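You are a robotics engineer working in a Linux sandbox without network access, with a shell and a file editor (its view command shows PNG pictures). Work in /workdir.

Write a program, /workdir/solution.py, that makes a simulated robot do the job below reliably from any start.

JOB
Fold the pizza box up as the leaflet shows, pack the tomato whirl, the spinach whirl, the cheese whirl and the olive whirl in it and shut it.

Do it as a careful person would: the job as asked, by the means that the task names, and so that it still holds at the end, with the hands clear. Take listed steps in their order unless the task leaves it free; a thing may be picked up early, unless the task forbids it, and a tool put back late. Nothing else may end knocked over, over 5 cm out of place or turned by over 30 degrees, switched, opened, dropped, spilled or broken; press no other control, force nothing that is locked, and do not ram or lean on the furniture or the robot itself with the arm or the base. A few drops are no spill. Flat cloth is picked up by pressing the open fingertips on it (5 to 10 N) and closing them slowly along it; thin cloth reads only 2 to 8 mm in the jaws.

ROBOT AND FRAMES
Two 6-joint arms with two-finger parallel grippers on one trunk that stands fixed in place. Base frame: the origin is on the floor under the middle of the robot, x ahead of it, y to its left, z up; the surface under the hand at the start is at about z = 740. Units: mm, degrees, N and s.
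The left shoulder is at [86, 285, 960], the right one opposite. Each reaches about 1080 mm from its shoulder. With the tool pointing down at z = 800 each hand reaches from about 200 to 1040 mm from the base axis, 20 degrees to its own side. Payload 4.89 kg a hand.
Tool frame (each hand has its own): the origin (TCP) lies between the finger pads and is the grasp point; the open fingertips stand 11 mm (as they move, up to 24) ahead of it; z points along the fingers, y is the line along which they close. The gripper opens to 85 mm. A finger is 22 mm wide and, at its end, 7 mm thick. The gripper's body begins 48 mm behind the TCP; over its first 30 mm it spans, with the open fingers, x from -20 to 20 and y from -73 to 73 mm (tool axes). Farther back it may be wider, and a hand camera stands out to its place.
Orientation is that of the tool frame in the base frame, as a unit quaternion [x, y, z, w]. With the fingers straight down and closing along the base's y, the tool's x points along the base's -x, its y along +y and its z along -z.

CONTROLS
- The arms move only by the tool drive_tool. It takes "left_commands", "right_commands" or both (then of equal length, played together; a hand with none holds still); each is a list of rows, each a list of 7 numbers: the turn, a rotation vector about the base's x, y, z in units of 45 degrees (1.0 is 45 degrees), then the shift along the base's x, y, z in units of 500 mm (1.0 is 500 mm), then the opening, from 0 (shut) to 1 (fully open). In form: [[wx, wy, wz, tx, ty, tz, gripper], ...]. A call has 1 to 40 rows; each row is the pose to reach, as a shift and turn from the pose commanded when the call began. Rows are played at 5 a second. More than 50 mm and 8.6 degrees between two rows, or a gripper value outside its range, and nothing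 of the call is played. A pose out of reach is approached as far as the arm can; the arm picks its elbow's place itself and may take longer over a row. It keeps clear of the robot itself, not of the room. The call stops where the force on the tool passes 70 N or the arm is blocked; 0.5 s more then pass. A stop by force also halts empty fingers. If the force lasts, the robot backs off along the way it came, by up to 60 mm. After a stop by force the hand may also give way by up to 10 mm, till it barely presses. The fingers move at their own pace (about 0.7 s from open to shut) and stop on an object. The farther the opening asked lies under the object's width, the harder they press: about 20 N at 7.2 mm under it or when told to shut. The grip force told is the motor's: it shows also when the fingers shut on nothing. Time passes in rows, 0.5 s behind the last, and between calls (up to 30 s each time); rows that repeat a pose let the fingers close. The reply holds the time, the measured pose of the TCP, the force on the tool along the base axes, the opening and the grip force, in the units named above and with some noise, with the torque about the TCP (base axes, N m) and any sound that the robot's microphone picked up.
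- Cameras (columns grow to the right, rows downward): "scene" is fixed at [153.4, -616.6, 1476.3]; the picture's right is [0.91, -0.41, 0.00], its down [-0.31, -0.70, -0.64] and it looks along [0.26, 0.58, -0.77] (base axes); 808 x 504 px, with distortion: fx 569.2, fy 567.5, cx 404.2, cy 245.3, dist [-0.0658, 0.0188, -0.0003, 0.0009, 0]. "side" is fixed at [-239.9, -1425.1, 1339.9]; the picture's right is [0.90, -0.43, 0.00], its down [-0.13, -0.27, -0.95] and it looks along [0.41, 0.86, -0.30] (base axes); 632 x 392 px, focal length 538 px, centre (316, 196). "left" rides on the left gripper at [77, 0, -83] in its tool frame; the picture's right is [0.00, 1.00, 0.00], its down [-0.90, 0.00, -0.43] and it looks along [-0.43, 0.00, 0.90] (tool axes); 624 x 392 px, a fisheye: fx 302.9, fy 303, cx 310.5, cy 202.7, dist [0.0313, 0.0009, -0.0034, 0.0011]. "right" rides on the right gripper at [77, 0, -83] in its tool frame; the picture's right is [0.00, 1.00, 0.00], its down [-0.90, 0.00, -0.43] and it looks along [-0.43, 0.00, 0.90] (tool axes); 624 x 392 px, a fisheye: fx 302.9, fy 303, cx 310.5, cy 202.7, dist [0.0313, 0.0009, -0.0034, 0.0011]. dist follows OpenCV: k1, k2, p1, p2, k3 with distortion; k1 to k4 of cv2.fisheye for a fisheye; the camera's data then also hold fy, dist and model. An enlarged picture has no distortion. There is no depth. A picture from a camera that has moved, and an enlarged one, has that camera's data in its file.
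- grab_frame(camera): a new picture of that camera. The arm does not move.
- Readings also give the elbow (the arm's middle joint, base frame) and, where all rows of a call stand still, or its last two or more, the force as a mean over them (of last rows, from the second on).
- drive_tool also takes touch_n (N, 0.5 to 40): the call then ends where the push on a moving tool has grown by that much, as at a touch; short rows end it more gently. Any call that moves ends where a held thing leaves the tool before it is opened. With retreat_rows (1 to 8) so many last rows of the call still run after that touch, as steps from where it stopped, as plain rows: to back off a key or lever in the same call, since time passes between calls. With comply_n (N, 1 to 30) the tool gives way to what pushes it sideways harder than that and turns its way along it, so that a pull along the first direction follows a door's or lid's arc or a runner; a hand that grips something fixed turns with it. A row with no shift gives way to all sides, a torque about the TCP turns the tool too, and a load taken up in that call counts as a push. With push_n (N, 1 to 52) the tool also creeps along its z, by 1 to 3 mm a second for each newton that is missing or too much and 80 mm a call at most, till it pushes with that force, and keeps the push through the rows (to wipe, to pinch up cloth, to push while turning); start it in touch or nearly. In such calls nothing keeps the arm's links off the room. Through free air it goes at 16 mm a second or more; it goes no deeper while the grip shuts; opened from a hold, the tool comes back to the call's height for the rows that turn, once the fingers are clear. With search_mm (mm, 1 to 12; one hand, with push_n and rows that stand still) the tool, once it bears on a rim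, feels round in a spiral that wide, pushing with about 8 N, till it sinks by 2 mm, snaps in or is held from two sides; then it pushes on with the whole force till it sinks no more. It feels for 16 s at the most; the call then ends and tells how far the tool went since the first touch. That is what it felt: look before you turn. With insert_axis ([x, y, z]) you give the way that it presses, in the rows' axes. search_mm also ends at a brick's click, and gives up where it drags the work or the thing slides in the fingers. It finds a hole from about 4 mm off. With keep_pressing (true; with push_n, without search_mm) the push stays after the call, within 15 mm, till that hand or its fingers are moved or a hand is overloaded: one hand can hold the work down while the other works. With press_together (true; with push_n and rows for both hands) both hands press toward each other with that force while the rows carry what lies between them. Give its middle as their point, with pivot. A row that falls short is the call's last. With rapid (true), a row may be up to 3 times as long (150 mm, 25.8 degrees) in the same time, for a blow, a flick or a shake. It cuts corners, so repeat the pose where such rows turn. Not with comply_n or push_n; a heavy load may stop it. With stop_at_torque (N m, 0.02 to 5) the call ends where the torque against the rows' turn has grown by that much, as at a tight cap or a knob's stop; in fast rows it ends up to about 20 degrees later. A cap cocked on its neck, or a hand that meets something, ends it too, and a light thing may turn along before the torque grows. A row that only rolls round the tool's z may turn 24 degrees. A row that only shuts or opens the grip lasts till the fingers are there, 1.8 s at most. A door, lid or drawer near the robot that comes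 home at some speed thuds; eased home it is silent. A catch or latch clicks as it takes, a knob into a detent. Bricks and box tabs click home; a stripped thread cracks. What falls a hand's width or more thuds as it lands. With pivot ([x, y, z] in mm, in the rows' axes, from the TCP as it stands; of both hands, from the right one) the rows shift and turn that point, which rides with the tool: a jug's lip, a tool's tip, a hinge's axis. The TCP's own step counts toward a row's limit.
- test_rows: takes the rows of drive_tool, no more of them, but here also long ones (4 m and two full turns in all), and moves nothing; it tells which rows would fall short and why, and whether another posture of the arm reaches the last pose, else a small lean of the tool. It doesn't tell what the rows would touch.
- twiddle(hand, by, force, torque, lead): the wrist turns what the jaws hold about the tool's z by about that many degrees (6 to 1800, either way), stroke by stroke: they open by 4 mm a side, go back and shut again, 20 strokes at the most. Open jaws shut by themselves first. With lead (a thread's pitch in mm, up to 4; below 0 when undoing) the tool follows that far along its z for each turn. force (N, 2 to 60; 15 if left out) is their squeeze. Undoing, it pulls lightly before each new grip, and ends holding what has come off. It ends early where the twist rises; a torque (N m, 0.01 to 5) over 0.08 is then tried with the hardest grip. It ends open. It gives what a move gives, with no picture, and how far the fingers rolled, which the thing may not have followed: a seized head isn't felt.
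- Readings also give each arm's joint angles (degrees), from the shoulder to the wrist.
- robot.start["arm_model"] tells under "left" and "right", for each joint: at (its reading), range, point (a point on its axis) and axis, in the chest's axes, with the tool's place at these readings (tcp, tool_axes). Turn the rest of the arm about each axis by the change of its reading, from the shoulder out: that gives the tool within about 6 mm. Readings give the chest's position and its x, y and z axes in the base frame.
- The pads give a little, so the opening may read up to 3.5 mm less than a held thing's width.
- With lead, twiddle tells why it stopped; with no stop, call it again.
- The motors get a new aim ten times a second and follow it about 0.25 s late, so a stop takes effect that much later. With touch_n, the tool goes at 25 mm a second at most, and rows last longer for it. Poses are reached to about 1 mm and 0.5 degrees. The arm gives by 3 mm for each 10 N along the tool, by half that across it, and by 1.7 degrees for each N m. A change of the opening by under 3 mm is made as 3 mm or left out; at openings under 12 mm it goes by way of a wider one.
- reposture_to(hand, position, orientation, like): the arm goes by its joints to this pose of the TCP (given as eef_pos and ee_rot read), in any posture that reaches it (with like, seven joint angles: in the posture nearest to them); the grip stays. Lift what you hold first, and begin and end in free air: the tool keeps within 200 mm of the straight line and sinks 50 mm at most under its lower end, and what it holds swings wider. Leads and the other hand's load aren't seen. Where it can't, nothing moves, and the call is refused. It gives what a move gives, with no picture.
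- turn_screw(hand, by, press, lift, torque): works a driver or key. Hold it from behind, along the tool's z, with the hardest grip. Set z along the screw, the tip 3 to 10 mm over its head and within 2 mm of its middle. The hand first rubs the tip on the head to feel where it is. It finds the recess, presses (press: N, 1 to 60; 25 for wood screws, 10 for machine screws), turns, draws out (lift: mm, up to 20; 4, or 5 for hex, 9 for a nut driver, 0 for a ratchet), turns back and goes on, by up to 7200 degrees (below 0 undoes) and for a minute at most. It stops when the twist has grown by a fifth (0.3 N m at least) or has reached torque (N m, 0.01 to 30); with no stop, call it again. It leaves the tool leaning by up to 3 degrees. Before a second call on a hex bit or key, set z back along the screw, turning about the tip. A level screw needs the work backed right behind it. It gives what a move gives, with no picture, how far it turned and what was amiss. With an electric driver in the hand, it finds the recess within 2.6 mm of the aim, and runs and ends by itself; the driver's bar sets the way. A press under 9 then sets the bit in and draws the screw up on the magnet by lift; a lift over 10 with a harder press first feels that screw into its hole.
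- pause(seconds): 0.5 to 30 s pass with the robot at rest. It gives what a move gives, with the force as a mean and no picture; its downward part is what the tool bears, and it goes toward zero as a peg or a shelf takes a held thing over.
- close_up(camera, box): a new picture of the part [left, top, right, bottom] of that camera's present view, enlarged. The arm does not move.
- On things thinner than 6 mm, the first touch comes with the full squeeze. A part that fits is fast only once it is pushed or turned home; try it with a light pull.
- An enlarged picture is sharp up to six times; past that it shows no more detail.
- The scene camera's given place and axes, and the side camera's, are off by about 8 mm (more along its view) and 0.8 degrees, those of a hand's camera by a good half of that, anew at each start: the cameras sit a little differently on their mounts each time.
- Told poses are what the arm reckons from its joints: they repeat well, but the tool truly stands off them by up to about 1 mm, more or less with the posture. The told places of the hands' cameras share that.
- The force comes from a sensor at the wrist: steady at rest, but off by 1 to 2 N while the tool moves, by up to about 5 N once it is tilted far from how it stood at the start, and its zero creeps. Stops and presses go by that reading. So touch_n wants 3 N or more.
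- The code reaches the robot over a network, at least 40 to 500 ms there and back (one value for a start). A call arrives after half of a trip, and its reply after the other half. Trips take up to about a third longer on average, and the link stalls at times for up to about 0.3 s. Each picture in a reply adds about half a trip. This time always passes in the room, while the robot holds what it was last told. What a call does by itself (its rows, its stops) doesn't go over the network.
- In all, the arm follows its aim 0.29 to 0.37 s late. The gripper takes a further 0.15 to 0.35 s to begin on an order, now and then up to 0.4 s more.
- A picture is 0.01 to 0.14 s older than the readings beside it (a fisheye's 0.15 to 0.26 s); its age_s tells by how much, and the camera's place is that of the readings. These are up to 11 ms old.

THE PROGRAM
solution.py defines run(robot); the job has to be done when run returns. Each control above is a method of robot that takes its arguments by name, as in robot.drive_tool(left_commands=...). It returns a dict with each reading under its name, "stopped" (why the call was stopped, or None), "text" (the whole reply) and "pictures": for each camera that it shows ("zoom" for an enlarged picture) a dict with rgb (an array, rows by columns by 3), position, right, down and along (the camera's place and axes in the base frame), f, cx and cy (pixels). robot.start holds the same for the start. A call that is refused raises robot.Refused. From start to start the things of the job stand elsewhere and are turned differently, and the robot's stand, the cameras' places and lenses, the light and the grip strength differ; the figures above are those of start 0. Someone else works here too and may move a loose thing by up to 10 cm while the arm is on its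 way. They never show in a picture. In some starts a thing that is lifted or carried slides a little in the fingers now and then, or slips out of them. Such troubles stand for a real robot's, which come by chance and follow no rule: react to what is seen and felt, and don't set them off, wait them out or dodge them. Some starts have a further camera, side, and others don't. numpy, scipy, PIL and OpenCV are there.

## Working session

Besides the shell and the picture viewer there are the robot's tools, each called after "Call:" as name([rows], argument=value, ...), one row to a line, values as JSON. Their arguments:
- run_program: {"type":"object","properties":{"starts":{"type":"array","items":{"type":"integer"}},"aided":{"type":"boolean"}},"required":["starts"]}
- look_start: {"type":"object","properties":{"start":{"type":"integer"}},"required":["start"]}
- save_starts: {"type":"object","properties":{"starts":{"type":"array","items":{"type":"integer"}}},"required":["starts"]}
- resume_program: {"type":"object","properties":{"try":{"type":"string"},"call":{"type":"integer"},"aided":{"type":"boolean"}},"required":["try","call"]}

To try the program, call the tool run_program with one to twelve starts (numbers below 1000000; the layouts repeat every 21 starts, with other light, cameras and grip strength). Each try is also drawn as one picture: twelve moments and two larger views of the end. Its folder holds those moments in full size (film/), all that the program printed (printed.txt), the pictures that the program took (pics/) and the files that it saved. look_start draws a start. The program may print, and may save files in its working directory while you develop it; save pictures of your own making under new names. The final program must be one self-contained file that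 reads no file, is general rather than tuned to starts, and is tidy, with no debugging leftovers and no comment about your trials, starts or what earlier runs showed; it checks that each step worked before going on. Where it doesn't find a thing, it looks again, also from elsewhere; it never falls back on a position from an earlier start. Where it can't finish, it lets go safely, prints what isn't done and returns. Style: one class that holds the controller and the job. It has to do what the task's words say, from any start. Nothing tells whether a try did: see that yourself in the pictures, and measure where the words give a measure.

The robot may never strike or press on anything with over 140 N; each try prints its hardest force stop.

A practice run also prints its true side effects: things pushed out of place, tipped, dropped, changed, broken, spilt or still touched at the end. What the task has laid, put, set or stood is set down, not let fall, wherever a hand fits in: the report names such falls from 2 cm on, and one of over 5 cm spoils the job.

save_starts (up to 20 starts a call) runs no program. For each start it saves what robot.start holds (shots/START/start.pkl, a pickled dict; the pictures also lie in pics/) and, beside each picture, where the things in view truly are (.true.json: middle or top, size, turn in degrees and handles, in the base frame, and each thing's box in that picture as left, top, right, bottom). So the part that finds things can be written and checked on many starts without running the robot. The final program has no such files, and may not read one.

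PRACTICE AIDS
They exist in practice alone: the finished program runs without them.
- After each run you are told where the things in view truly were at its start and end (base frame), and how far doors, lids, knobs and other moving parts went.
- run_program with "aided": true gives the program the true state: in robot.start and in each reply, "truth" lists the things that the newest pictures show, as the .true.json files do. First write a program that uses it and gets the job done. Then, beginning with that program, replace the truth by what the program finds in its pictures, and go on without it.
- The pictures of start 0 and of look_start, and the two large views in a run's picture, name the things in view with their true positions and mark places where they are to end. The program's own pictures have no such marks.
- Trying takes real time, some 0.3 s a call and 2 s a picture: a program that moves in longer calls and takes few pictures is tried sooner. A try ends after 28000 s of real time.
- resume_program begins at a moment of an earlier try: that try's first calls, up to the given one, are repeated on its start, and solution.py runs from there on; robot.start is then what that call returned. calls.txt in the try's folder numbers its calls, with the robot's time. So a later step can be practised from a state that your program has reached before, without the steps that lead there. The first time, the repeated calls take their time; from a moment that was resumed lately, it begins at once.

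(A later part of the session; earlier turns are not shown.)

```bash
cd /workdir && sed -n 330,680p solution.py
```

```text
            self.call('pause', seconds=move.pause)

    def place(self):
        return vec(*(self.state[name] for name in PLACE))

    def box_frame(self, place=None):
        x, y, yaw = self.place() if place is None else place
        return turn(Z, yaw), vec(x, y, TABLE)

    def in_base(self, way, place=None):
        axes, origin = self.box_frame(place)
        return way._replace(point=origin + axes @ way.point, axes=axes @ way.axes, force=axes @ way.force)

    def play(self, *moves):
        """Plays moves given in the box frame. Once a hand has felt a surface, its moves go by where that truly is."""
        found = dict.fromkeys(HANDS, 0 * Z)
        for move in moves:
            ways = {hand: [way._replace(point=way.point + found[hand]) for way in map(self.in_base, track)]
                    for hand, track in moving(move).items()}
            self.go(move._replace(**ways))
            for hand in ways if move.feels else ():
                (tcp, axes), way = self.pose(hand), ways[hand][-1]
                found[hand] = found[hand] + unit(way.force) * dot(unit(way.force), tcp + axes @ way.at - way.point)

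    # ---------------------------------------------------------------- reach and room

    @staticmethod
    def tracks(plan):
        """The TCP positions and axes of each hand in a plan, side by side, and its widest opening."""
        ways, done = {plan.holder: [plan.hold]} if plan.holder else {}, 1
        for move in plan.moves:
            count = max(len(move.left), len(move.right))
            for hand in HANDS:
                added = list(getattr(move, hand))
                if added or hand in ways:
                    earlier = ways.get(hand) or added[:1]
                    ways[hand] = padded(padded(earlier, done) + added, done + count)
            done += count
        return {hand: (np.array([way.point - way.axes @ way.at for way in track]),
                       np.array([way.axes for way in track]),
                       max(way.grip for way in track)) for hand, track in ways.items()}

    @staticmethod
    def placed(tracks, places):
        """Tracks in the base frame, with the box at each of the places (x, y, yaw)."""
        frames = Rotation.from_euler('z', places[:, 2:], degrees=True).as_matrix()[:, None]
        origins = np.column_stack([places[:, :2], np.full(len(places), TABLE)])[:, None]
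        return {hand: (origins + (frames @ tcp[..., None])[..., 0], frames @ axes, opening)
                for hand, (tcp, axes, opening) in tracks.items()}

    @staticmethod
    def gap(centres, radii, other_centres, other_radii):
        """The least gap between two sets of balls, for each pose."""
        squares = (dot(centres, centres)[..., :, None] + dot(other_centres, other_centres)[..., None, :]
                   - 2 * centres @ np.swapaxes(other_centres, -1, -2))
        return (np.sqrt(np.abs(squares)) - radii[:, None] - other_radii).min((-1, -2))

    def wall_limit(self, heading, table_end=0):
        """The direction to the table's left end, where a wall may stand, and how far the left arm may go that way."""
        along = turn(Z, heading) @ Y
        housing = self.posture('left', *self.first_pose['left']).housing
        return along, max(table_end + 10, housing @ along + 42, ARM_BASE['left'] @ along + 60)

    def stretch(self, tracks):
        """For each pose, a cost for coming near an arm's limits or the wall."""
        along, limit = self.wall
        postures = [self.posture(hand, tcp, axes) for hand, (tcp, axes, _) in tracks.items()]
        return sum(shortfall(arm.slack, 30) + 3 * shortfall(limit - 42 - arm.housing @ along, 15) for arm in postures)

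    def crowding(self, tracks, points=None):
        """For each pose, a cost for the arms coming near each other or the points."""
        balls = [self.balls(hand, *track) for hand, track in tracks.items()]
        cost = 3 * shortfall(self.gap(*balls[0], *balls[1]), 20) if len(balls) == 2 else 0
        return cost if points is None else cost + sum(3 * shortfall(self.gap(*arm, points, 0), 20) for arm in balls)

    def ratings(self, step, angles, places, stride=1, thorough=True):
        """Every way of choosing for a step, with its cost at each place of the box: reach, room and preference."""
        for picks in product(*map(enumerate, step.choices.values())):
            ranks, values = zip(*picks)
            choices = dict(zip(step.choices, values))
            tracks = self.placed({hand: (tcp[::stride], axes[::stride], grip) for hand, (tcp, axes, grip)
                                  in self.tracks(step.planner(angles, **choices)).items()}, places)
            crowding = self.crowding(tracks).max(1) if thorough and len(tracks) == 2 else 0
            yield choices, 2 * sum(ranks) + self.stretch(tracks).max(1) + crowding

    def choose(self, step, places=None, failed=()):
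        """The choices with which a step has the most reach and room, less gladly those that have failed."""
        ratings = self.ratings(step, self.state, np.array([self.place()]) if places is None else places)
        return min(ratings, key=lambda rating: rating[1].max() + 8 * failed.count(rating[0]))[0]

    def travel(self, **goals):
        """Takes hands to their goals in the base frame, together or in turn, at the height that leaves most room."""
        def arch(hand, height):
            ends = self.stands[hand], goals[hand]
            return [*(raised(way, max(0, TABLE + height - way.point[2])) for way in ends), goals[hand]]

        def cost(route):
            poses, total = {hand: [(*self.aimed[hand], self.stands[hand].grip)] for hand in HANDS}, 0
            for move in route:
                rows = self.rows(move)
                count = max(map(len, rows.values()))
                poses = {hand: rows.get(hand) or poses[hand][-1:] * count for hand in HANDS}
                tracks = {hand: [np.array(part) for part in zip(*poses[hand])] for hand in HANDS}
                tracks = {hand: (tcp, axes, grips.max()) for hand, (tcp, axes, grips) in tracks.items()}
                total += count + self.crowding(tracks).sum()
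                for hand in rows:
                    total += (self.stretch({hand: tracks[hand]}) + self.crowding({hand: tracks[hand]}, box)).sum()
            return total

        box = self.rim_points(self.state)[1, ::2]
        orders = [[goals]] + ([[[hand], [OTHER[hand]]] for hand in HANDS] if len(goals) == 2 else [])
        routes = [[Move(**{hand: arch(hand, height) for hand in group}) for group in order]
                  for height in (90, 150, 220, 290) for order in orders]
        for move in min(routes, key=cost):
            self.go(move)
        self.aimed.update({hand: self.pose(hand) for hand in goals if hand in self.adrift})
        self.adrift -= set(goals)

    @staticmethod
    def parked(hand):
        return Way(PARKED[hand], tool(180))

    def travel_alone(self, hand, goal):
        """Takes one hand to its goal and the other one out of its way."""
        self.travel(**{hand: goal, OTHER[hand]: self.parked(OTHER[hand])})

    def lookout(self, hand, target, height, swivel=0):
        """A pose from which a hand's camera sees a place on the table, within reach and clear of the wall."""
        home = unit((ARM_BASE[hand] - target) * (X + Y))

        def rated(shift, lean):
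            axes = turn(np.cross(Z, home), lean) @ tool(np.degrees(np.arctan2(home[1], home[0])) + swivel)
            tip = target - shift * self.wall[0] - height / cos(lean) * axes[:, 2] + 20 * axes[:, 0]
            return self.stretch({hand: (tip - axes @ TIP, axes, 0)}) + (shift + lean) / 10, Way(tip, axes)

        ratings = [rated(shift, lean) for shift in range(0, 301, 25) for lean in (0, 10, 20, 30)]
        return min(ratings, key=lambda rating: rating[0])[1]

    def box_lookout(self, hand, hold=None, above=90, swivel=0):
        """The lookout over a hand's own end of the box, clear of the other hand's hold."""
        axes, origin = self.box_frame()
        rim = (self.rim_points(self.state)[1] - origin) @ axes
        along = max(70 if hand == 'left' else 170, END[hand] * hold.point[1] + 140 if hold else 0)
        top = max(50, rim[END[hand] * rim[:, 1] > along - 150, 2].max())
        way = self.lookout(hand, origin + END[hand] * along * axes[:, 1], top + above, swivel)
        return way._replace(grip=SOFT_GRIP) if self.holds_whirl(hand) else way

    # ---------------------------------------------------------------- the box in the pictures

    @staticmethod
    def sample_rims(spacing=5.):
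        """Points round every panel of the flat blank, and the panel that each belongs to."""
        points, owners = [], []
        for index, panel in enumerate(PANELS.values()):
            corners = np.array([(x, y, 0.) for x, y in panel.outline])
            for a, b in zip(corners, np.roll(corners, -1, 0)):
                count = int(np.ceil(np.linalg.norm(b - a) / spacing))
                points += list(np.linspace(a, b, count, endpoint=False))
                owners += [index] * count
        return np.array(points), np.array(owners)

    def rim_points(self, state):
        """The rim points on the card's two faces, in the base frame. If the lid is held flat, the rest tips up."""
        angles = {**state, 'floor': state['back wall'] if self.hold and self.hold.point[1] < -LID else 0}
        frames = [panel_frame(name, angles) for name in PANELS]
        axes, shifts = (np.array(part)[self.rim_panel] for part in zip(*frames))
        outer = np.einsum('nij,nj->ni', axes, self.rim) + shifts
        box_axes, origin = self.box_frame([state[name] for name in PLACE])
        return origin + np.stack([outer, outer + CARD * axes[..., 2]]) @ box_axes.T

    @staticmethod
    def camera_pose(camera, data, state):
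        """A camera's place and axes, corrected for how it sits on its mount."""
        mount = np.array([state[camera, i] for i in range(6)])
        axes = np.array([data['right'], data['down'], data['along']], float).T
        return data['position'] + axes @ mount[:3], axes @ turn(mount[3:])

    def project(self, view, points, state=None):
        data = view.data
        position, axes = self.camera_pose(view.camera, data, state or self.state)
        x, y, z = np.moveaxis((points - position) @ axes, -1, 0)
        k = data.get('dist', np.zeros(5))
        if data.get('model') == 'fisheye':
            radius = np.hypot(x, y) + 1e-9
            angle = np.minimum(np.arctan2(radius, z), 1.7)
            scale = angle * np.polyval([*k[3::-1], 1], angle ** 2) / radius
            a, b = x * scale, y * scale
        else:
            a, b = np.clip([x, y] / np.maximum(z, 1), -1.5, 1.5)
            square = a * a + b * b
            scale = np.polyval([k[4], k[1], k[0], 1], square)
            a, b = (a * scale + 2 * k[2] * a * b + k[3] * (square + 2 * a * a),
                    b * scale + 2 * k[3] * a * b + k[2] * (square + 2 * b * b))
        return np.stack([data['f'] * a + data['cx'], data.get('fy', data['f']) * b + data['cy']], -1)

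    @staticmethod
    def sample(image, pixels, outside=0.):
        return map_coordinates(image, [pixels[..., 1], pixels[..., 0]], order=1, cval=outside)

    @staticmethod
    def colour_cast(colours):
        """The colour in which a camera shows the grey table, which fills most of its first picture."""
        tint = np.log(colours[:, 0] / colours[:, 2])
        grey = colours[np.abs(tint - np.percentile(tint, 40)) < .04]
        return np.median(grey / grey[:, 1:2], 0)

    def make_view(self, camera, data):
        """Marks how much like card each pixel's colour is, and which pixels the arms leave free."""
        rgb = cv2.GaussianBlur(data['rgb'].astype(np.float32), (0, 0), .6) + 4
        dark = rgb.max(2) < .3 * np.percentile(rgb.max(2), 90)
        rgb /= self.white.setdefault(camera, self.colour_cast(rgb[~dark]))
        tint = np.log(rgb[..., 0] / rgb[..., 2])
        card = np.clip(tint / CARD_TINT, 0, 1)
        seen = (~dark | (cv2.blur(card, (5, 5)) > .6)).astype(np.uint8)
        view = View(camera, data, rgb, tint, card, seen)
        position, axes = self.camera_pose(camera, data, self.state)
        ring = np.linspace(0, 360, 16, endpoint=False)[:, None]
        for hand in HANDS:
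            tcp, tool_axes = self.pose(hand)
            whirl = [(tcp + 12 * tool_axes[:, 2], 33)] if self.holds_whirl(hand) else []
            for centre, radius in (*zip(*self.balls(hand, tcp, tool_axes, self.reading[hand + '_opening'])), *whirl):
                ray = centre - position
                if ray @ axes[:, 2] > radius:
                    right = unit(np.cross(axes[:, 1], ray))
                    circle = centre + (radius + 2) * (cos(ring) * right + sin(ring) * np.cross(unit(ray), right))
                    cv2.fillPoly(seen, [self.project(view, circle).astype(np.int32)], 0)
        return view._replace(seen=seen.astype(np.float32))

    def look(self, cameras=HANDS):
        self.views = [self.make_view(camera, self.call('grab_frame', camera=camera)['pictures'][camera])
                      for camera in cameras]
        return self.views

    def cover(self, view, pixels):
        """The pixels that the box covers, given where its rim points lie in the picture."""
        mask = np.zeros(view.card.shape, np.uint8)
        for face in np.round(pixels * 8).astype(np.int32):
            for outline in np.split(face, np.flatnonzero(np.diff(self.rim_panel)) + 1):
                cv2.fillPoly(mask, [outline], 1, shift=3)
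        return mask

    def search(self, views, **choices):
        """Takes into the state those of the choices with which the box best covers the card in the pictures."""
        votes = [(2 * view.card - 1) * view.seen * ((view.data['position'][2] - TABLE) / view.data['f']) ** 2
                 for view in views]

        def merit(state):
            points = self.rim_points(state)[1:]
            covered = sum(cv2.sumElems(cv2.copyTo(vote, self.cover(view, self.project(view, points, state))))[0]
                          for view, vote in zip(views, votes))
            return covered - 4 * sum(abs(state[name] - self.state[name]) for name in choices)

        states = ({**self.state, **dict(zip(choices, values))} for values in product(*choices.values()))
        self.state = max(states, key=merit)

    def find_edges(self, view, points, reach):
        """Pairs the rim points on the box's silhouette with the card's edges, looked for up to reach pixels away."""
        def line(offsets):
            return pixels[face, index][:, None] + np.asarray(offsets)[:, None] * normal[:, None]

        pixels = self.project(view, points)
        mask = self.cover(view, pixels).astype(np.float32)
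        ahead, behind = np.roll(pixels[0], -1, 0) - pixels[0], pixels[0] - np.roll(pixels[0], 1, 0)
        straight = np.flatnonzero((dot(unit(ahead), unit(behind)) > .95) & (length(ahead) > 1)
                                  & (length(points[0] - view.data['position']) > 118))
        normal = unit(ahead + behind)[straight] @ [[0, 1], [-1, 0]]
        index, normal = np.tile(straight, 2), np.vstack([normal, -normal])
        face = (dot(pixels[1, index] - pixels[0, index], normal) > 0).astype(int)
        free = ((self.sample(mask, line([2, 4, 6])).max(1) < .3)
                & (self.sample(view.seen, line([-5, -2, 2, 5])).min(1) > .9))
        index, normal, face = index[free], normal[free], face[free]
        offsets = np.arange(-reach - 4, reach + 5)
        card, seen = self.sample(view.card, line(offsets)), self.sample(view.seen, line(offsets))
        windows = sliding_window_view(card, 9, 1)
        steps = windows[..., :4].mean(2) - windows[..., 5:].mean(2)
        steps *= sliding_window_view(seen, 9, 1).min(2) > .9
        best = np.argmax(steps - .15 * np.abs(offsets[4:-4]) / reach, 1)
        rows = np.arange(len(best))
        inside, outside = windows[rows, best, :2].mean(1), windows[rows, best, 7:].mean(1)
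        share = (windows[rows, best, 2:7] - outside[:, None]) / np.maximum(inside - outside, .3)[:, None]
        miss = offsets[4:-4][best] + share.sum(1) - 2.5
        return face, index, normal, dot(pixels[face, index], normal) + miss, steps[rows, best] > .55

    def fit(self, views, leeway):
        """Fits the named parts of the state, each within its leeway, to the card's edges; returns the share found."""
        def misses(state, edges):
            moved = self.rim_points(state)
            return state['blur'] + np.concatenate([dot(self.project(view, moved[face, index], state), normal) - target
                                                   for view, (face, index, normal, target, _) in zip(views, edges)])

        leeway = {'blur': .5, **leeway}
        names, spread = list(leeway), np.array(list(leeway.values()))
        before = np.array([self.state[name] for name in names])
        for reach in (14, 10, 7, 5, 4, 3, 3):
            points = self.rim_points(self.state)
            edges = [self.find_edges(view, points, reach) for view in views]
            miss, found = misses(self.state, edges), np.concatenate([edge[4] for edge in edges])
            slopes = np.array([misses({**self.state, name: self.state[name] + .01}, edges) - miss
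                               for name in names]).T / .01
            offset = np.array([self.state[name] for name in names]) - before
            change = np.zeros(len(names))
            for _ in range(4):
                weight = found / (1 + ((miss + slopes @ change) / (reach / 4)) ** 2) / 4
                variance = np.linalg.inv(slopes.T * weight @ slopes + np.diag(spread ** -2.))
                change = -variance @ (slopes.T @ (weight * miss) + offset / spread ** 2)
            self.state.update({name: self.state[name] + step for name, step in zip(names, change)})
        return (found & (np.abs(miss) < 2.5)).sum() / (len(miss) + 10)

    def find_box(self, views, spans, step):
        """Looks for the box within the spans (x, y, yaw) round its last place, from coarse to fine."""
        spans, step = vec(*spans), vec(step, step, step / 3)
        while step[0] > 4:
            counts = np.ceil(spans / step)
            self.search(views, **{name: self.state[name] + np.arange(-count, count + 1) * size
                                  for name, count, size in zip(PLACE, counts, step)})
            spans, step = step, step / 2

    def find_table_edge(self, views, origin, headings):
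        """The heading and distance of a table edge near a point on the table: a long, sharp drop in light."""
        depths, sideways = np.arange(-480, -30, 3.), np.arange(-400, 401, 16.)
        best, edge = 0, None
        for heading in headings:
            inward, along, _ = turn(Z, heading).T
            votes = 0
            for view in views:
                pixels = self.project(view, origin + depths[:, None, None] * inward + sideways[:, None] * along)
                light = self.sample(view.rgb[..., 2], pixels, 1.)
                bare = self.sample(view.seen * (view.card < .5), pixels) > .9
                drop = 1 - light[:-3] / light[3:]
                drop -= np.maximum(np.abs(np.roll(drop, -4, 0)), 0)
                votes = np.maximum(votes, np.clip(drop * 5, 0, 1) * bare[3:] * bare[:-3])
            votes = np.convolve(votes.sum(1), np.ones(3) / 3, 'same')
            if votes.max() > best:
                best, edge = votes.max(), (heading, origin @ inward + depths[votes.argmax()] + 4.5)
        return edge if best > 9 else None

    def find_whirls(self, view):
        """The whirls in a picture, by name: round, more orange than what lies about them, of their filling's hue."""
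        pitch, steps = 1.5, np.arange(-220, 221)
        camera = self.camera_pose(view.camera, view.data, self.state)[0]
        points = camera * (X + Y) + TABLE * Z + pitch * (steps[:, None, None] * X + steps[:, None] * Y)
        slant = length((points - camera)[..., :2]) / (camera[2] - TABLE)
        height = np.where(self.inside(points, 85), IN_BOX, ON_BOARD)[..., None]
        low, middle, top = (self.project(view, points + (height + rise) * Z) for rise in (-7, 0, 7))
        radius = pitch * np.hypot(*np.mgrid[-26:27, -26:27])

        def mean(image, inner, outer):
            ring = (inner <= radius) & (radius <= outer)
            return cv2.filter2D(image.astype(np.float32), -1, ring / ring.sum())

        dough = np.log(view.rgb[..., 0]) + 2 * np.clip(view.tint, 0, .7)
```

```bash
cd /workdir && sed -n 680,1020p solution.py
```

```text
        dough = np.log(view.rgb[..., 0]) + 2 * np.clip(view.tint, 0, .7)
        dough = np.min([cv2.morphologyEx(self.sample(dough, pixels), cv2.MORPH_CLOSE, np.ones((3, 3)))
                        for pixels in (low, top)], 0)
        in_sight = ((mean(self.sample(view.seen, middle), 0, 24) > .8)
                    & (mean(self.sample(view.seen, top), 0, 16) > .95)
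                    & (mean(dough > 0, 0, 33) > .98)
                    & (slant < np.where(self.inside(points), .9, 1.4)))
        orange = mean(self.sample(view.tint, middle) > .52, 0, 24) > .75
        contrast = (mean(dough, 21, 25) - mean(dough, 29, 33)) * orange * in_sight
        colours = np.stack([self.sample(view.rgb[..., i], top, 4.) for i in range(3)], -1)
        logs = np.log(colours)
        richness = logs[..., 0] - logs[..., 2] + length(logs - cv2.GaussianBlur(logs, (0, 0), 3))
        centres, misfits = [], np.zeros((0, len(HUES)))
        while contrast.max() > .2:
            centre = points[np.unravel_index(contrast.argmax(), contrast.shape)]
            distance = length(points - centre)
            hue = -np.diff(np.log(colours[distance < 16].mean(0)))
            if np.median(richness[distance < 16]) > .77 and (contrast.max() > .55 or self.inside(centre)):
                centres.append(centre)
                misfits = np.vstack([misfits, [length(hue - known) for known in HUES.values()]])
            contrast[distance < 48] = 0
        return {list(HUES)[kind]: centres[index] for index, kind in zip(*linear_sum_assignment(misfits))
                if misfits[index, kind] < min(.15, misfits[index].min() + .03)}

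    def in_box_frame(self, points):
        axes, origin = self.box_frame()
        return (points - origin) @ axes

    def inside(self, points, within=62):
        """Whether points in the base frame lie over the box's floor."""
        return np.abs(self.in_box_frame(points))[..., :2].max(-1) < within

    # ---------------------------------------------------------------- the plans for the folds

    @staticmethod
    def hold_at(hand, x, y, swing):
        """The pose in which a hand holds the blank down, leaning to its own end and swung toward the robot."""
        axes = turn(Z, END[hand] * swing) @ tool(90 * END[hand], 0, 20 * END[hand])
        return Way(vec(x, y, 2.2), axes, HEEL, force=HOLDING_FORCE, step=8)

    @staticmethod
    def take_edge(hand, push, squeeze):
        """Moves that feel how high the card lies and then, just clear of the table, feel for its edge."""
        beside = raised(push(out=8), .8, 8)
        meet = [raised(beside, 12), beside, raised(push(out=2), .6, 4), push(step=2), push(squeeze=squeeze, step=2.5)]
        leeway = 4.5 + squeeze / 3
        if beside.point[2] >= 2:
            return [Move(**{hand: [raised(beside, 100), *meet]}, feels=True, leeway=leeway)]
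        on_card = raised(push(out=-62), CARD + TIP_SINK, 3)._replace(force=5 * Z)
        return [Move(**{hand: [raised(on_card, 100), raised(on_card, 8), on_card]}, feels=True),
                Move(**{hand: [raised(on_card, 10), *meet]}, feels=True, leeway=leeway)]

    def plan_fold(self, name, edges, top, angles, hand, lean, swing):
        """Lifts a panel by friction on its edge, then bends it over far enough to stay up once it has sprung back.

        For each hand, edges tells the point that it pushes and where along the blank the other hand holds.
        """
        panel, holder, (edge, held_at) = PANELS[name], OTHER[hand], edges[hand]
        axes = tool(180, -lean) if panel.outward[1] else tool(90 * END[hand], 0, lean * END[hand])
        at = leading(axes, -panel.outward - Z)
        bending = CREASE_TORQUE / (edge @ panel.outward - panel.crease)
        start, rest = angles[name] - 4 if angles[name] > 9 else 0, .6 * top - 2

        def push(angle=start, out=0, squeeze=0, bend=0, step=40):
            point, turned = on_panel(name, edge + out * panel.outward - TIP_SINK * Z, {name: angle})
            return Way(point, axes, at, force=turned @ (squeeze * panel.outward - bend * bending * Z), step=step)

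        lift = [push(angle, 0, 18 - angle / 25, min(1, (angle - start) / 22)) for angle in np.arange(start + 5, 81, 5)]
        over = [push(angle, -6.5, bend=.75) for angle in np.arange(top, 85, -7)[::-1]]
        back = [push(angle, -6.5) for angle in (*np.linspace(top, rest + 8, 5), rest + 4, rest, rest - 4)]
        away = push(rest - 20, 5)
        return Plan(holder, self.hold_at(holder, 0, held_at, swing), [
            *self.take_edge(hand, push, 18),
            Move(**{hand: lift + over}, pause=6),
            Move(**{hand: [*back, away, raised(away, 80)]})])

    def plan_ear(self, flank, hand, top, angles, lean, swing):
        """Sweeps an ear round its upright crease into the box."""
        name, holder = f"{flank} {'front' if hand == 'left' else 'back'} ear", OTHER[hand]
        axes = tool(90 * END[hand], -lean)

        def push(angle):
            height = np.interp(angle, (60, 100), (18, 2))
            point, turned = on_panel(name, vec(FLANKS[flank] * (SIDE + height), END[hand] * (EAR + 38), 0),
                                     {**angles, name: angle})
            inward = turned @ Z
            return Way(point - inward * ((FINGER_CORNERS - TIP) @ axes.T @ inward).max(), axes)

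        return Plan(holder, self.hold_at(holder, 0, 62 * END[holder], swing), [
            Move(**{hand: [raised(push(-25), 80), *map(push, [-25, -12, *np.linspace(0, top, 11)])]}, pause=5),
            Move(**{hand: [*map(push, np.linspace(top, 62, 6)), raised(push(62), 90)]})])

    def plan_wall(self, name, angles, flank, lean, swing, *, hand, width, radius, top, dwell, squeeze, held_at):
        """Raises the front or the back wall by friction on a side edge of what hangs on it, and eases it back."""
        holder, end, outward = OTHER[hand], END[hand], FLANKS[flank] * X
        axes = tool(180, 0, end * lean)
        at = leading(axes, -outward - Z)
        start = min(angles[name] - 3, top - 8) if angles[name] > 8 else 0
        edge = width * outward + (FRONT + radius) * end * Y - TIP_SINK * Z

        def push(angle=start, out=0, squeeze=0, bend=0, step=40):
            point, turned = on_panel(name, edge + out * outward, {name: angle})
            force = turned @ (squeeze * outward - bend * CREASE_TORQUE / radius * Z)
            return Way(point, axes, at, force=force, step=step)

        yielding = radius ** 2 / 48000
        up = [push(angle, -yielding * np.sqrt(angle - start), squeeze, min(1, (angle - start) / 25))
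              for angle in np.arange(top, start, -4)[::-1]]
        depth = yielding * np.sqrt(top - start)
        up += [push(top, -depth - .35 * row, squeeze, 1) for row in range(dwell)]
        down = [push(top * (1 - .4 * t), -depth - .35 * dwell, squeeze, .87 * (1 - t)) for t in np.arange(1, 7) / 6]
        away = push(.6 * top, 10)
        return Plan(holder, self.hold_at(holder, 0, held_at, swing), [
            *self.take_edge(hand, push, squeeze),
            Move(**{hand: up}, leeway=12),
            Move(**{hand: [*down, away, raised(away, 80)]})])

    def plan_roll(self, angles, flank, swing):
        """Bends the inner wall over the ears, pinches it home with its tabs lifted clear, and presses them in."""
        side = FLANKS[flank]
        over, inside = tool(90, 11 * side), tool(-90, -13 * side, -22)
        sole = leading(over, -Y - Z) + 8 * X

        def bend(y, z, force=0 * Z, step=40):
            return Way(vec(43 * side, y, z), over, sole, force=force, step=step)

        def arc(angle):
            return 93 - 54.5 * sin(angle), 49 + 54.5 * cos(angle) + 1.5 * sin(angle)

        def back_up(y, z, force=0 * Z, tilt=35, step=40):
            return Way(vec(-43 * side, y, z), tool(90, 0, tilt), force=force, step=step)

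        def inner(y, z, force=0 * Z, step=40):
            return Way(vec(-43 * side, y, z), inside, TOE, force=force, step=step)

        def tuck(push, lift, radius, *folds):
            folded = dict(zip(('front wall', 'wall top', 'inner wall'), folds))
            point, turned = on_panel('inner wall', (PANELS['inner wall'].crease + radius) * Y, folded)
            return inner(*point[1:], turned @ (lift * Y - push * Z), 6)

        def pinch(*stages, leeway):
            pushes = [tuck(*stage) for stage in stages]
            backing = [back_up(88 + 48 * cos(wall), 50.5, (6 + lift / 2) * Z - push.force[1] * (Y + .7 * Z))
                       for (_, lift, _, wall, _, _), push in zip(stages, pushes)]
            return Move(left=backing, right=pushes, leeway=leeway)

        def stand_up(angle, rise=0):
            point, turned = on_panel('front wall', vec(-43 * side, FRONT + 38 + rise, 0), {'front wall': angle})
            return Way(point, tool(90, 0, 35), TOE, force=-4 * (angle > angles['front wall']) * turned @ Z, step=8)

        bent = min(85, angles['wall top'] + angles['inner wall'])
        hold = self.hold_at('right', 0, -62, swing)
        take_over, keep_down = [raised(hold, 68), inner(0, 105)], inner(55, 61, 4 * Z, 6)
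        if bent < 25:
            y, z = arc(35)
            bending = [
                Move(left=[bend(182, 120), bend(182, 48), bend(y + 33, z - 2, step=15), bend(y + 4, z, 3 * (Y + Z), 8),
                           bend(y - 11, z, 3 * Y + 5 * Z, 6),
                           *(bend(*arc(angle), vec(0, -2, 4.5 / sin(angle)), 6) for angle in range(35, 86, 10))]),
                Move(right=[*take_over, inner(55, 80), keep_down], leeway=15),
                Move(left=[bend(40, 72), bend(100, 78), back_up(106, 72), back_up(99, 57),
                           back_up(95, 52, 2 * Y + 3 * Z, step=4)])]
        else:
            beside = stand_up(30)._replace(point=vec(-43 * side, 160, 22), step=40)
            bending = [
                Move(left=[raised(beside, 100), beside, *map(stand_up, range(32, 89, 8)), stand_up(90, 18),
                           back_up(90, 50.5, 4 * Y + 16 * Z, 28, 3)]),
                Move(right=[*take_over, inner(arc(bent)[0] + 10, 105),
                            *(inner(*arc(angle) + vec(10, 10), step=8) for angle in (bent, 85)), keep_down], leeway=15)]
        return Plan('right', hold, [
            *bending,
            pinch((6, 0, 33, 84, 76, 38), (7, 0, 36, 85, 76, 52), (8, 0, 39, 88, 76, 66), leeway=18),
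            pinch((11, 4, 38, 89, 74, 81), (15, 7, 33, 90, 68, 99), (22, 10, 28, 90, 66, 114), leeway=25),
            pinch((0, 0, 26, 90, 68, 100), (0, 0, 37, 90, 68, 101), (12, 0, 37, 90, 68, 108),
                  (20, 5, 34, 90, 66, 114), (24, 9, 30, 90, 66, 114), leeway=25),
            Move(left=[back_up(88, 50.5, vec(0, 22, force), tilt, 2) for tilt, force in ((22, 28), (12, 36))],
                 right=[tuck(24, lift, 30, 90, top, 180 - top) for lift, top in ((5, 72), (0, 82))]),
            Move(left=[back_up(88, 50.5, 32 * Z, 12)],
                 right=[tuck(0, 0, 30, 90, 90, 90), inner(50, 24, step=10), inner(20, 40)]),
            Move(left=[back_up(88, 51, 36 * Z, 0)]),
            Move(left=[back_up(88, 70, tilt=0), back_up(120, 150, tilt=0)], right=[inner(20, 60), inner(-60, 150)])])

    def plan_lid_back(self, angles, flank, lean, swing):
        """Stands the back wall and the lid up with a finger that slants in under a wing."""
        outward = FLANKS[flank] * X
        axes = tool(180, 30 * FLANKS[flank], -lean)
        start = max(min(10.5, angles['back wall']), angles['back wall'] - 12)
        under = min(20, (175 * sin(start) - 13) / cos(30))

        def lift(angle, out=0, step=40):
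            point, _ = on_panel('back wall', (WING_EDGE + out) * outward - (BACK + 175) * Y, {'back wall': angle})
            return Way(point, axes, leading(axes, Y - outward) - under * Z, step=step)

        beside = lift(start, 22, 8)
        return Plan('left', self.hold_at('left', 0, -62, swing), [
            Move(right=[raised(beside, 80), raised(beside, 10), beside, lift(start, 0, 6),
                        *map(lift, np.linspace(start, 97, 20))], pause=1.5, leeway=12),
            Move(right=[*map(lift, np.linspace(97, 36, 12)), lift(36, 22), raised(lift(36, 22), 80)])])

    def plan_lid_down(self, angles, lean, swing):
        """Lays the lid back on the table, where its wings and its flap can be creased."""
        axes = tool(-90, -lean)

        def press(angle, force=0, step=20):
            point, _ = on_panel('lid', vec(0, -LID - 100, CARD), {'back wall': angle})
            return Way(point, axes, leading(axes, -Y - Z), force=force * Z, step=step)

        start = angles['back wall'] + angles['lid'] + 8
        return Plan('left', self.hold_at('left', 0, -62, swing), [
            Move(right=[raised(press(start), 70), *map(press, np.linspace(start, 6, 8)), press(0, 20, 6)], pause=6),
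            Move(right=[press(5), press(10), press(15), press(25), raised(press(25), 80)])])

    def plan_lid_up(self, angles, flank, swing):
        """Takes the lid by a wing, stands the back wall up and sets the lid's crease a little."""
        side, name = FLANKS[flank], flank + ' wing'

        def pinch(back, lid, wing=75, grip=0, out=0):
            folded, tilt = {'back wall': back, 'lid': lid, name: wing}, back + lid
            point, _ = on_panel(name, vec(side * (WING + 22 + out), -LID - 70, CARD / 2), folded)
            along_wing = turn(X, -tilt) @ turn(Y, side * (90 - wing)) @ turn(X, tilt)
            axes = along_wing @ tool(-90, 0, np.interp(tilt, (0, 90), (-15, 35)))
            return Way(point, axes, 14 * Z, grip, step=40 if out else 15)

        start, rest = (angles['back wall'], angles['lid']), (42, 12, 60)
        hold = self.hold_at('left', -25 * side, 50, 0)._replace(axes=turn(Z, swing) @ tool(90, -10 * side, 25))
        return Plan('left', hold, [
            Move(right=[*(pinch(*start, angles[name] + 12, 38, out) for out in (80, 30, 11)), pinch(*start, 68, 38)]),
            Move(right=[pinch(*start, 68, grip) for grip in (20, 0, 0, 0, 0)]),
            Move(right=[pinch(back, 0) for back in np.linspace(start[0], 90, 9)], pause=5),
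            Move(right=[pinch(88, 10), pinch(75, 22), pinch(60, 28), pinch(*rest[:2]), pinch(*rest)]),
            Move(right=[*(pinch(*rest, grip) for grip in (20, 45, 45, 45)),
                        pinch(*rest, 45, 45), pinch(*rest, 45, 80)])])

    def plan_tuck(self, angles, far, lean):
        """Both hands squeeze the wings in, equally far from their creases, and carry them in between the sides."""
        def squeeze(back, lid, x, force=0, step=15):
            ways = {}
            for hand in HANDS:
                sign = 1 if hand == far else -1
                depth = CARD / 2 + 14 + 5.5 * abs(sin(back + lid - lean * END[hand]))
                point, _ = on_panel('lid', vec(sign * x, -LID - 125, depth), {'back wall': back, 'lid': lid})
                axes = tool(180, sign * (15 - (x - 75) / 4.6), lean * END[hand])
                ways[hand] = Way(point, axes, TIP + 11 * sign * X, force=sign * force * X, step=step)
            return ways

        def both(*poses, touch=None):
            return Move(**{hand: [pose[hand] for pose in poses] for hand in HANDS}, touch=touch)

        def above(pose):
            return {hand: raised(way, 70) for hand, way in pose.items()}

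        start = vec(angles['back wall'], angles['lid'])
        return Plan(None, None, [
            both(above(squeeze(*start, 118)), squeeze(*start, 118, step=30)),
            both(squeeze(*start, 102, step=8), squeeze(*start, 75, 6, 4)),
            both(*(squeeze(*folds, 75, 6, 8) for folds in np.linspace(start, (88, 42), 9)[1:]), touch=18),
            both(*(squeeze(88, lid, 75, 6, 6) for lid in (50, 57, 64, 70)), touch=18),
            both(squeeze(88, 70, 95, step=5), above(squeeze(88, 70, 110)))])

    def plan_shut(self, angles, lean):
        """One hand is a shoehorn for the flap on the front wall while the other presses the lid down."""
        def horn(y, z, force=0, step=40):
            return Way(vec(0, y, z), tool(90, -lean, 20), TOE, force=force * Z, step=step)

        def press(lid, force=0):
            point, _ = on_panel('lid', vec(0, -LID - 100, 0), {'back wall': 90, 'lid': lid})
            return Way(point + 11 * abs(sin(72 - lid)) * Z, tool(-90, 0, -18), force=force * Z, step=8)

        start = min(angles['lid'], 70) - 10
        return Plan(None, None, [
            Move(left=[horn(130, 170), horn(110, 75), horn(75, 62), horn(75, 55.7, 10, 3)],
                 right=[raised(press(start), 60), raised(press(start), 60), raised(press(start), 10)]),
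            Move(right=[press(lid, 3) for lid in (*np.linspace(start, 75, 5), 79, 82)], touch=20),
            Move(left=[horn(75, 57, step=3), horn(95, 60, step=8), horn(130, 130)]),
            Move(right=[press(86, 5), press(90, 5), press(91, 12)], pause=6, touch=30),
            Move(right=[raised(press(90), 10, 8), raised(press(90), 100)])])

    def plan_drag(self, angles, across, left_swing, right_swing):
        """Both hands press on the blank, far apart, so that it slides with them."""
        presses = {'left': self.hold_at('left', -30, 110, left_swing),
                   'right': self.hold_at('right', across, -250, right_swing)}
        return Plan(None, None, [Move(**{
            hand: [raised(way, 45), raised(way, 12), raised(way, .6, 4)._replace(force=15 * Z)]
            for hand, way in presses.items()})])

    def plan_whirl(self, name, angles, hand, azimuth, lean, turned):
        """Takes a whirl between the fingers, softly, and brings it over a free corner of the box."""
        source = self.in_box_frame(self.whirls[name]) + (23 + 11 * sin(lean)) * Z
        gaps = length(SPOTS[:, None] - self.other_whirls(name)).min(1)
        spot = SPOTS[np.argmax(np.minimum(gaps, 55))]

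        def pick(back, grip, step=40):
            axes = turn(Z, azimuth) @ tool(0, lean)
            return Way(source - back * axes[:, 2], axes, 10 * Z, grip, step=step)

        held = pick(0, SOFT_GRIP)
        diagonal = turn(Z, 180 - END[hand] * turned) @ tool(0, max(0, lean - 20))
        return Plan(None, None, [
            Move(**{hand: [pick(90, 72)]}),
            Move(**{hand: [pick(45, 72)]}),
            Move(**{hand: [pick(0, 72, 5)]}, touch=5),
            Move(**{hand: [held] * 6}),
            Move(**{hand: [raised(held, 12, 6), raised(held, 56, 30)]}),
            Move(**{hand: [held._replace(point=spot + 78 * Z, axes=diagonal, step=30)]})])

    # ---------------------------------------------------------------- the leaflet's steps

    def folding_steps(self):
        """The steps up to the open box: sides, ears, front wall, inner wall, back wall, wings and flap."""
        stances = dict(lean=(0, 15, 30), swing=(0, 30, 60))
        flanks, swings, steps = ('near', 'far'), stances['swing'], []
        for flank, sign in FLANKS.items():
            name, edges = f'{flank} side', {hand: (sign * SIDE_EDGE * X, -62 * END[hand]) for hand in HANDS}
            steps.append(Step(name, partial(self.plan_fold, name, edges, 151), dict(hand=HANDS[::sign], **stances),
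                              {name: 86, f'{flank} front ear': -13, f'{flank} back ear': -13}, {name: (76, 100)}))
        for (end, hand, top, rest), flank in product((('back', 'right', 152, 91), ('front', 'left', 138, 82)), FLANKS):
            name = f'{flank} {end} ear'
            steps.append(Step(name, partial(self.plan_ear, flank, hand, top), dict(lean=(0, 10, 20), swing=swings),
                              {name: rest}, {name: (60, 120)}))
        front = dict(hand='left', width=77, radius=85, top=92, dwell=0, squeeze=11, held_at=36)
        back = dict(hand='right', width=WING_EDGE, radius=175, top=50, dwell=10, squeeze=9, held_at=-62)
        steps += [
            Step('front wall', partial(self.plan_wall, 'front wall', **front), dict(flank=flanks, **stances),
                 {'front wall': 50}, {'front wall': (35, 95)}),
            Step('inner wall', self.plan_roll, dict(flank=flanks[::-1], swing=swings),
                 {'front wall': 90, 'wall top': 90, 'inner wall': 90, 'far side': 89, 'near side': 89},
                 {'front wall': (82, 98)}, 'click', {'front wall': 45, 'wall top': 55, 'inner wall': 30}),
            Step('back wall raised', partial(self.plan_wall, 'back wall', **back), dict(flank=flanks, **stances),
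                 {'back wall': 15}, {'back wall': (8.5, 95)}),
            Step('back wall up', self.plan_lid_back, dict(flank=flanks, lean=(0, 15), swing=swings),
                 {'back wall': 32}, {'back wall': (22, 95)}),
            Step('lid laid back', self.plan_lid_down, stances,
                 {'back wall': 6, 'far wing': 0, 'near wing': 0}, {'back wall': (-5, 18)})]
        for flank, sign in FLANKS.items():
            name, x = f'{flank} wing', sign * WING_EDGE
            edges = {'right': (vec(x, -238, 0), -170), 'left': (vec(x, -205, 0), -272)}
            steps.append(Step(name, partial(self.plan_fold, name, edges, 100), dict(hand=HANDS[::-1], **stances),
                              {name: 56}, {name: (38, 75)}))
        return steps + [
            Step('flap', partial(self.plan_fold, 'flap', {'right': (-FLAP_EDGE * Y, -170)}, 153),
                 dict(hand=['right'], **stances), {'flap': 88}, {'flap': (78, 105)}),
```

```bash
cd /workdir && sed -n 1020,1355p solution.py
```

```text
                 dict(hand=['right'], **stances), {'flap': 88}, {'flap': (78, 105)}),
            Step('lid', self.plan_lid_up, dict(flank=flanks, swing=swings),
                 {'back wall': 40, 'lid': 10}, {'back wall': (28, 90)})]

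    def closing_steps(self):
        """The steps that shut the box, with the wings and the flap inside."""
        return [
            Step('wings in', self.plan_tuck, dict(far=HANDS[::-1], lean=(24, 35, 46)),
                 {'back wall': 90, 'lid': 57, 'far wing': 87, 'near wing': 87},
                 {'back wall': (80, 100), 'lid': (45, 80)}),
            Step('lid shut', self.plan_shut, dict(lean=(0, 10, 20)), {'lid': 91}, {'lid': (84, 130)})]

    # ---------------------------------------------------------------- looking about

    def measure(self, views, changed=()):
        """Fits the box's place and its bent panels to the pictures; returns the share of its outline that fits."""
        for name in changed:
            self.search(views, **{name: [self.state[name], *range(0, 110, 8)]})
        bent = {name: 10 if name in changed else 3 for name in PANELS if self.state[name] or name in changed}
        return self.fit(views, {'x': 4, 'y': 4, 'yaw': 2, **bent})

    def locate(self, *guesses):
        """Looks at the box, from elsewhere if need be, with guesses at its folds. Says whether it lies as it did."""
        before, place, stood = dict(self.state), self.place(), dict(self.stands)
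        for attempt in range(4):
            if attempt:
                self.travel(**{hand: self.box_lookout(hand, self.hold, 120 + 30 * attempt, 40 * (attempt - 2))
                               for hand in HANDS if hand != self.holder or attempt == 3})
            views, fits = self.look(), []
            for moved, angles in product((False, True), guesses or [{}]):
                if fits and max(fit[0] for fit in fits) > (.78 if moved else .9):
                    break
                self.state = {**before, **angles}
                if moved:
                    self.find_box(views, (120, 120, 30), 40)
                fits.append((self.measure(views, angles) - .025 * len(fits), self.state))
            support, self.state = max(fits, key=lambda fit: fit[0])
            if support > .62:
                if 0 < attempt < 3:
                    self.travel(**{hand: stood[hand] for hand in HANDS if hand != self.holder})
                return attempt < 3 and length(self.place() - place) < 8
            self.state = before
        raise Trouble('the box is not to be seen as it should be')

    def survey(self):
        """Finds the blank, learns how the hand cameras sit on their mounts, and finds the table's edge."""
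        first = [self.make_view(camera, self.robot.start['pictures'][camera]) for camera in ('scene', *HANDS)]
        for swivels in ((-60, 60, 0), (-40, 70, 15), (-70, 40, -15)):
            self.state.update(zip(PLACE, WORKSPACE_MIDDLE))
            self.find_box(first, (300, 420, 60), 60)
            views = []
            for swivel, above in zip(swivels, (170, 130, 90)):
                self.travel(**{hand: self.box_lookout(hand, above=above, swivel=END[hand] * swivel) for hand in HANDS})
                views += self.look()
            self.find_box(views, (20, 20, 6), 20)
            mounts = {(hand, i): 5 if i < 3 else .7 for hand in HANDS for i in range(6)}
            support = self.fit(views, {'x': 15, 'y': 15, 'yaw': 5, **mounts})
            self.table_edge = self.find_table_edge(views, self.box_frame()[1], np.arange(-70, 71, 1.))
            if support > .85 and self.table_edge:
                self.wall = self.wall_limit(self.table_edge[0])
                return views
            first = views[-2:] + self.look(['scene'])
        raise Trouble('the blank or the table is not to be seen')

    def look_over(self, place, swivel=0):
        """Takes the nearer hand, its fingers open, over a place on the table and the other one out of its way."""
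        def distance(hand):
            return length(ARM_BASE[hand] - place) + length(self.pose(hand)[0] - place) / 2 - 60 * END[hand]

        hand = min(HANDS, key=distance)
        self.travel_alone(hand, self.lookout(hand, place, 150, swivel)._replace(grip=85))
        return hand

    def seek_whirls(self, names):
        """Looks where the whirls were last seen and then about the table, till the named ones are found."""
        heading, distance = self.table_edge
        inward, along, _ = turn(Z, heading).T
        beside = self.box_frame()[1] @ along
        places = [self.whirls[name] for name in names if name in self.whirls][:1]
        sweep = (220, 340), (120, 200), (300, 420), (100, 420), (250, 120), (100, 0), (220, -250)
        places += [(distance + depth) * inward + (beside + offset) * along + TABLE * Z for depth, offset in sweep]
        missing = set(names)
        for place, swivel in zip(places, cycle((0, 40, -40))):
            found = self.find_whirls(*self.look([self.look_over(place, swivel)]))
            self.whirls.update(found)
            missing -= set(found)
            if not missing:
                return
        raise Trouble(f'not to be seen: {", ".join(sorted(missing))} whirl')

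    # ---------------------------------------------------------------- making room

    def best_place(self, steps):
        """The place for the blank at which all steps are best reached, clear of the whirls and the table's back."""
        heading, distance = self.table_edge
        inward, along, _ = turn(Z, heading).T
        start = self.place()
        grid = np.array(list(product(np.arange(80, 126, 15), np.arange(-150, 151, 15), np.arange(-24, 25, 4))))
        centres = (distance + grid[:, :1]) * inward + (start[:2] @ along[:2] + grid[:, 1:2]) * along
        places = np.column_stack([centres[:, :2], heading + grid[:, 2]])
        cost = (120 - grid[:, 0]) / 10 + np.abs(grid[:, 1]) / 50 + np.abs(grid[:, 2]) / 4

        def outline(places, points):
            return self.placed({'box': (points, np.eye(3), 0)}, places)['box'][0]

        cost += 5 * shortfall(distance + 265 - (outline(places, self.rim[::3]) @ inward).max(1), 10)
        cost += 5 * shortfall(outline(places, vec(-30, -170, 0)[None])[:, 0] @ inward - distance, 30)
        whirls = np.array(list(self.whirls.values()))
        for t, wanted in ((.3, 60), (.6, 70), (1, 95)):
            gap = self.gap(outline(start + t * (places - start), self.rim[::3]), np.zeros(1), whirls, 0)
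            cost += 10 * shortfall(gap, wanted)
        total = cost
        for count, thorough in ((500, False), (30, True)):
            keep = np.argsort(total)[:count]
            places, cost, total, angles = places[keep], cost[keep], cost[keep], dict(FLAT)
            for step in steps:
                total = total + np.min([rating for _, rating in self.ratings(step, angles, places, 3, thorough)], 0)
                angles.update(step.leaves)
        return places[total.argmin()]

    def drag_to(self, goal):
        """Slides the flat blank to its working place."""
        step = Step('drag', self.plan_drag, dict(across=(-30, 10, 50), left_swing=(0, 30, 60), right_swing=(0, 30)))
        for _ in range(4):
            if (np.abs(goal - self.place()) < (10, 10, 2.5)).all():
                return
            with self.guarded('sliding the blank'):
                down, = step.planner(self.state, **self.choose(step, np.linspace(self.place(), goal, 7))).moves
                self.approach(down)
                self.play(down)
                path = np.linspace(self.place(), goal, 7)
                self.go(Move(**{hand: [self.in_base(ways[-1]._replace(step=12), place) for place in path]
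                                for hand, ways in moving(down).items()}))
                self.state.update(zip(PLACE, goal))
            self.travel(**{hand: self.box_lookout(hand) for hand in HANDS})
            self.locate()

    def make_ready(self):
        """Finds the things of the job and the table's left end, and lays the blank where both arms reach it well."""
        views = self.survey()
        self.seek_whirls(HUES)
        heading = self.table_edge[0]
        end = self.find_table_edge(views + self.views, np.mean(list(self.whirls.values()), 0), [heading - 90])
        self.wall = self.wall_limit(heading, -end[1] if end else 0)
        self.drag_to(self.best_place(self.folding_steps() + self.closing_steps()))

    # ---------------------------------------------------------------- folding

    @contextmanager
    def guarded(self, what, **openings):
        """Where something goes wrong, says so, opens the fingers as told and gently lifts all but a holding hand."""
        try:
            yield
        except Trouble as trouble:
            print(f'{what}: {trouble}')
            ways = {hand: way._replace(grip=max(way.grip, openings.get(hand, 0)))
                    for hand, way in self.stands.items() if hand != self.holder}
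            with suppress(Trouble):
                self.go(Move(**{hand: [raised(way, 1), raised(way, 15, 5), raised(way, 70, 25)]
                                for hand, way in ways.items()}))

    def approach(self, move, watch=None):
        """Takes the hands to where a move begins, and follows the box if it has been moved meanwhile."""
        for _ in range(3):
            goals = {hand: self.in_base(ways[0]) for hand, ways in moving(move).items()}
            lookouts = {hand: self.box_lookout(hand, watch) for hand in HANDS if watch and hand not in goals}
            self.travel(**goals, **lookouts)
            if self.holder or self.locate():
                return
        raise Trouble('the box does not keep still')

    def take_hold(self, hand, hold):
        """Puts a hand down on the box to hold it, while the other one watches."""
        if hand == self.holder and np.allclose(hold.point, self.hold.point) and np.allclose(hold.axes, self.hold.axes):
            return
        down = Move(**{hand: [raised(hold, 100), raised(hold, 55)]})
        self.approach(down, hold)
        self.play(down, Move(**{hand: [raised(hold, 12)]}, touch=8), Move(**{hand: [hold]}))
        self.holder, self.hold = hand, hold
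        if not self.locate():
            self.holder = self.hold = None
            raise Trouble('the box has moved')

    def work(self, step):
        """Does a step, looks at the result, and does it again if need be."""
        self.heard, failed = '', []
        for _ in range(5):
            guesses = [{name: self.state[name] for name in step.leaves}, step.leaves]
            failed.append(self.choose(step, failed=failed))
            plan = partial(step.planner, **failed[-1])
            holder, hold, _ = first = plan(self.state)
            with self.guarded(step.name, **{hand: widest for hand, (_, _, widest) in self.tracks(first).items()}):
                if holder:
                    self.take_hold(holder, hold)
                self.approach(plan(self.state).moves[0])
                self.play(*plan(self.state).moves)
                guesses.reverse()
                failed.pop()
            self.travel(**{hand: self.box_lookout(hand, self.hold) for hand in HANDS if hand != self.holder})
            self.locate(*guesses, *filter(None, [step.halfway]))
            standing = all(low <= self.state[name] <= high for name, (low, high) in step.limits.items())
            if standing and step.sound in self.heard:
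                return
        raise Trouble('it does not stay as it should')

    # ---------------------------------------------------------------- packing

    def other_whirls(self, name):
        return self.in_box_frame(np.array([place for other, place in self.whirls.items() if other != name]))

    def packed(self, name):
        """Whether a whirl lies in a corner of the box, where it leaves room for the others."""
        off_middle = np.abs(self.in_box_frame(self.whirls[name]) - SPOTS.mean(0))[:2]
        return self.inside(self.whirls[name]) and off_middle.min() > 24

    def grip_choices(self, name):
        """The hands and the directions from which a whirl can be taken without touching the others or the box."""
        rim = self.in_box_frame(self.rim_points(self.state)[1]) * vec(1, 1, .3)
        azimuths = np.array(sorted(range(100, 261, 20), key=lambda azimuth: abs(azimuth - 189)))
        jaws = np.array([[turn(Z, azimuth) @ (side * 43 * Y) for side in (1, -1)] for azimuth in azimuths])
        fingers = self.in_box_frame(self.whirls[name]) + jaws, np.zeros(1)
        room = np.minimum(self.gap(*fingers, self.other_whirls(name), 27), self.gap(*fingers, rim, 2))
        roomy = azimuths[room >= min(17, room.max() - 2)]
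        return dict(hand=HANDS, azimuth=roomy, lean=range(0, 31, 5), turned=(45, -45))

    def firmly_held(self, hand):
        """Whether the fingers hold a whirl, by readings that have come to rest."""
        for _ in range(6):
            opening = self.reading[hand + '_opening']
            self.call('pause', seconds=.5)
            if self.holds_whirl(hand) and abs(self.reading[hand + '_opening'] - opening) < .7:
                return True
        return False

    def convey(self, hand, move):
        """Plays a move with a whirl in the fingers, and goes on after a slip if the whirl is still in them."""
        for _ in range(3):
            done = False
            with suppress(Slip):
                self.play(move)
                done = True
            if not self.firmly_held(hand):
                break
            if done:
                return
        raise Trouble('it does not stay in the fingers')

    def set_down(self, hand):
        """Lowers a held whirl till it lies, and lets it go."""
        tcp, axes = self.pose(hand)
        down = Move(**{hand: [Way(tcp * (X + Y) + (TABLE + 26.5) * Z, axes, 0 * Z, SOFT_GRIP, step=5)]}, touch=5)
        with suppress(Trouble):
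            for _ in range(3):
                with suppress(Slip):
                    self.go(down)
                    break
        way = self.stands[hand]._replace(grip=60)
        self.go(Move(**{hand: [*[way] * 5, raised(way, 35, 15), raised(way, 90)]}))

    def close_in(self, name):
        """Brings a hand close over a whirl, following it by sight; returns the choices for taking it."""
        for _ in range(3):
            choices = self.choose(Step(name, partial(self.plan_whirl, name), self.grip_choices(name)))
            hand, source = choices['hand'], self.whirls[name]
            over, near, *_ = self.plan_whirl(name, self.state, **choices).moves
            self.travel_alone(hand, self.in_base(getattr(over, hand)[0]))
            self.play(near)
            found = self.find_whirls(*self.look([hand]))
            self.whirls.update(found)
            if name not in found:
                self.seek_whirls([name])
            elif length(found[name] - source) < 15:
                return choices
        raise Trouble('it does not stay where it is seen')

    def carry(self, name):
        """Takes a whirl to the box, looking before it sets it down. If that cannot be done, puts it back."""
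        choices = self.close_in(name)
        hand, source = choices['hand'], self.whirls[name]
        over, near, down, grip, lift, bring = self.plan_whirl(name, self.state, **choices).moves
        hover = self.in_base(getattr(over, hand)[0])
        self.play(near, down)
        try:
            for move in (grip, lift, bring):
                self.convey(hand, move)
            if not self.locate():
                self.approach(bring)
            self.convey(hand, bring)
        except Trouble:
            self.whirls[name] = self.pose(hand)[0] * (X + Y) + TABLE * Z
            if self.firmly_held(hand):
                self.travel(**{hand: hover._replace(point=source + 80 * Z, grip=SOFT_GRIP)})
                self.set_down(hand)
                self.whirls[name] = source
            raise
        self.set_down(hand)

    def pack(self, name):
        """Packs a whirl, and sees to it that those before it still lie as they should."""
        names = list(HUES)[:list(HUES).index(name) + 1]
        waiting = [name]
        for _ in range(7):
            with self.guarded(f'{waiting[0]} whirl'):
                self.carry(waiting[0])
            hand = self.look_over(self.box_frame()[1])
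            self.locate()
            found = self.find_whirls(self.views[HANDS.index(hand)])
            self.whirls.update(found)
            if set(names) - set(found):
                self.seek_whirls([name for name in names if name not in found])
            waiting = [name for name in names if not self.packed(name)]
            if not waiting:
                return
        raise Trouble('it does not get into the box')

    # ---------------------------------------------------------------- the job

    def do_job(self):
        tasks = [('finding the blank', self.make_ready),
                 *((step.name, partial(self.work, step)) for step in self.folding_steps()),
                 *((f'{name} whirl', partial(self.pack, name)) for name in HUES),
                 *((step.name, partial(self.work, step)) for step in self.closing_steps())]
        for index, (name, task) in enumerate(tasks):
            try:
                task()
            except Trouble as trouble:
                print(f'{name}: {trouble}\nNot done: {", ".join(name for name, _ in tasks[index:])}.')
                break
        else:
            print('The box is folded, packed and shut.')
        with suppress(Trouble):
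            self.travel(**{hand: self.parked(hand) for hand in HANDS})


def run(robot):
    PizzaBoxPacker(robot).do_job()
```

```bash
cd /workdir && cp solution.py snap/final_066.py && python -m pyflakes solution.py 2>&1 | head
```

```text
python3.13: No module named pyflakes
```

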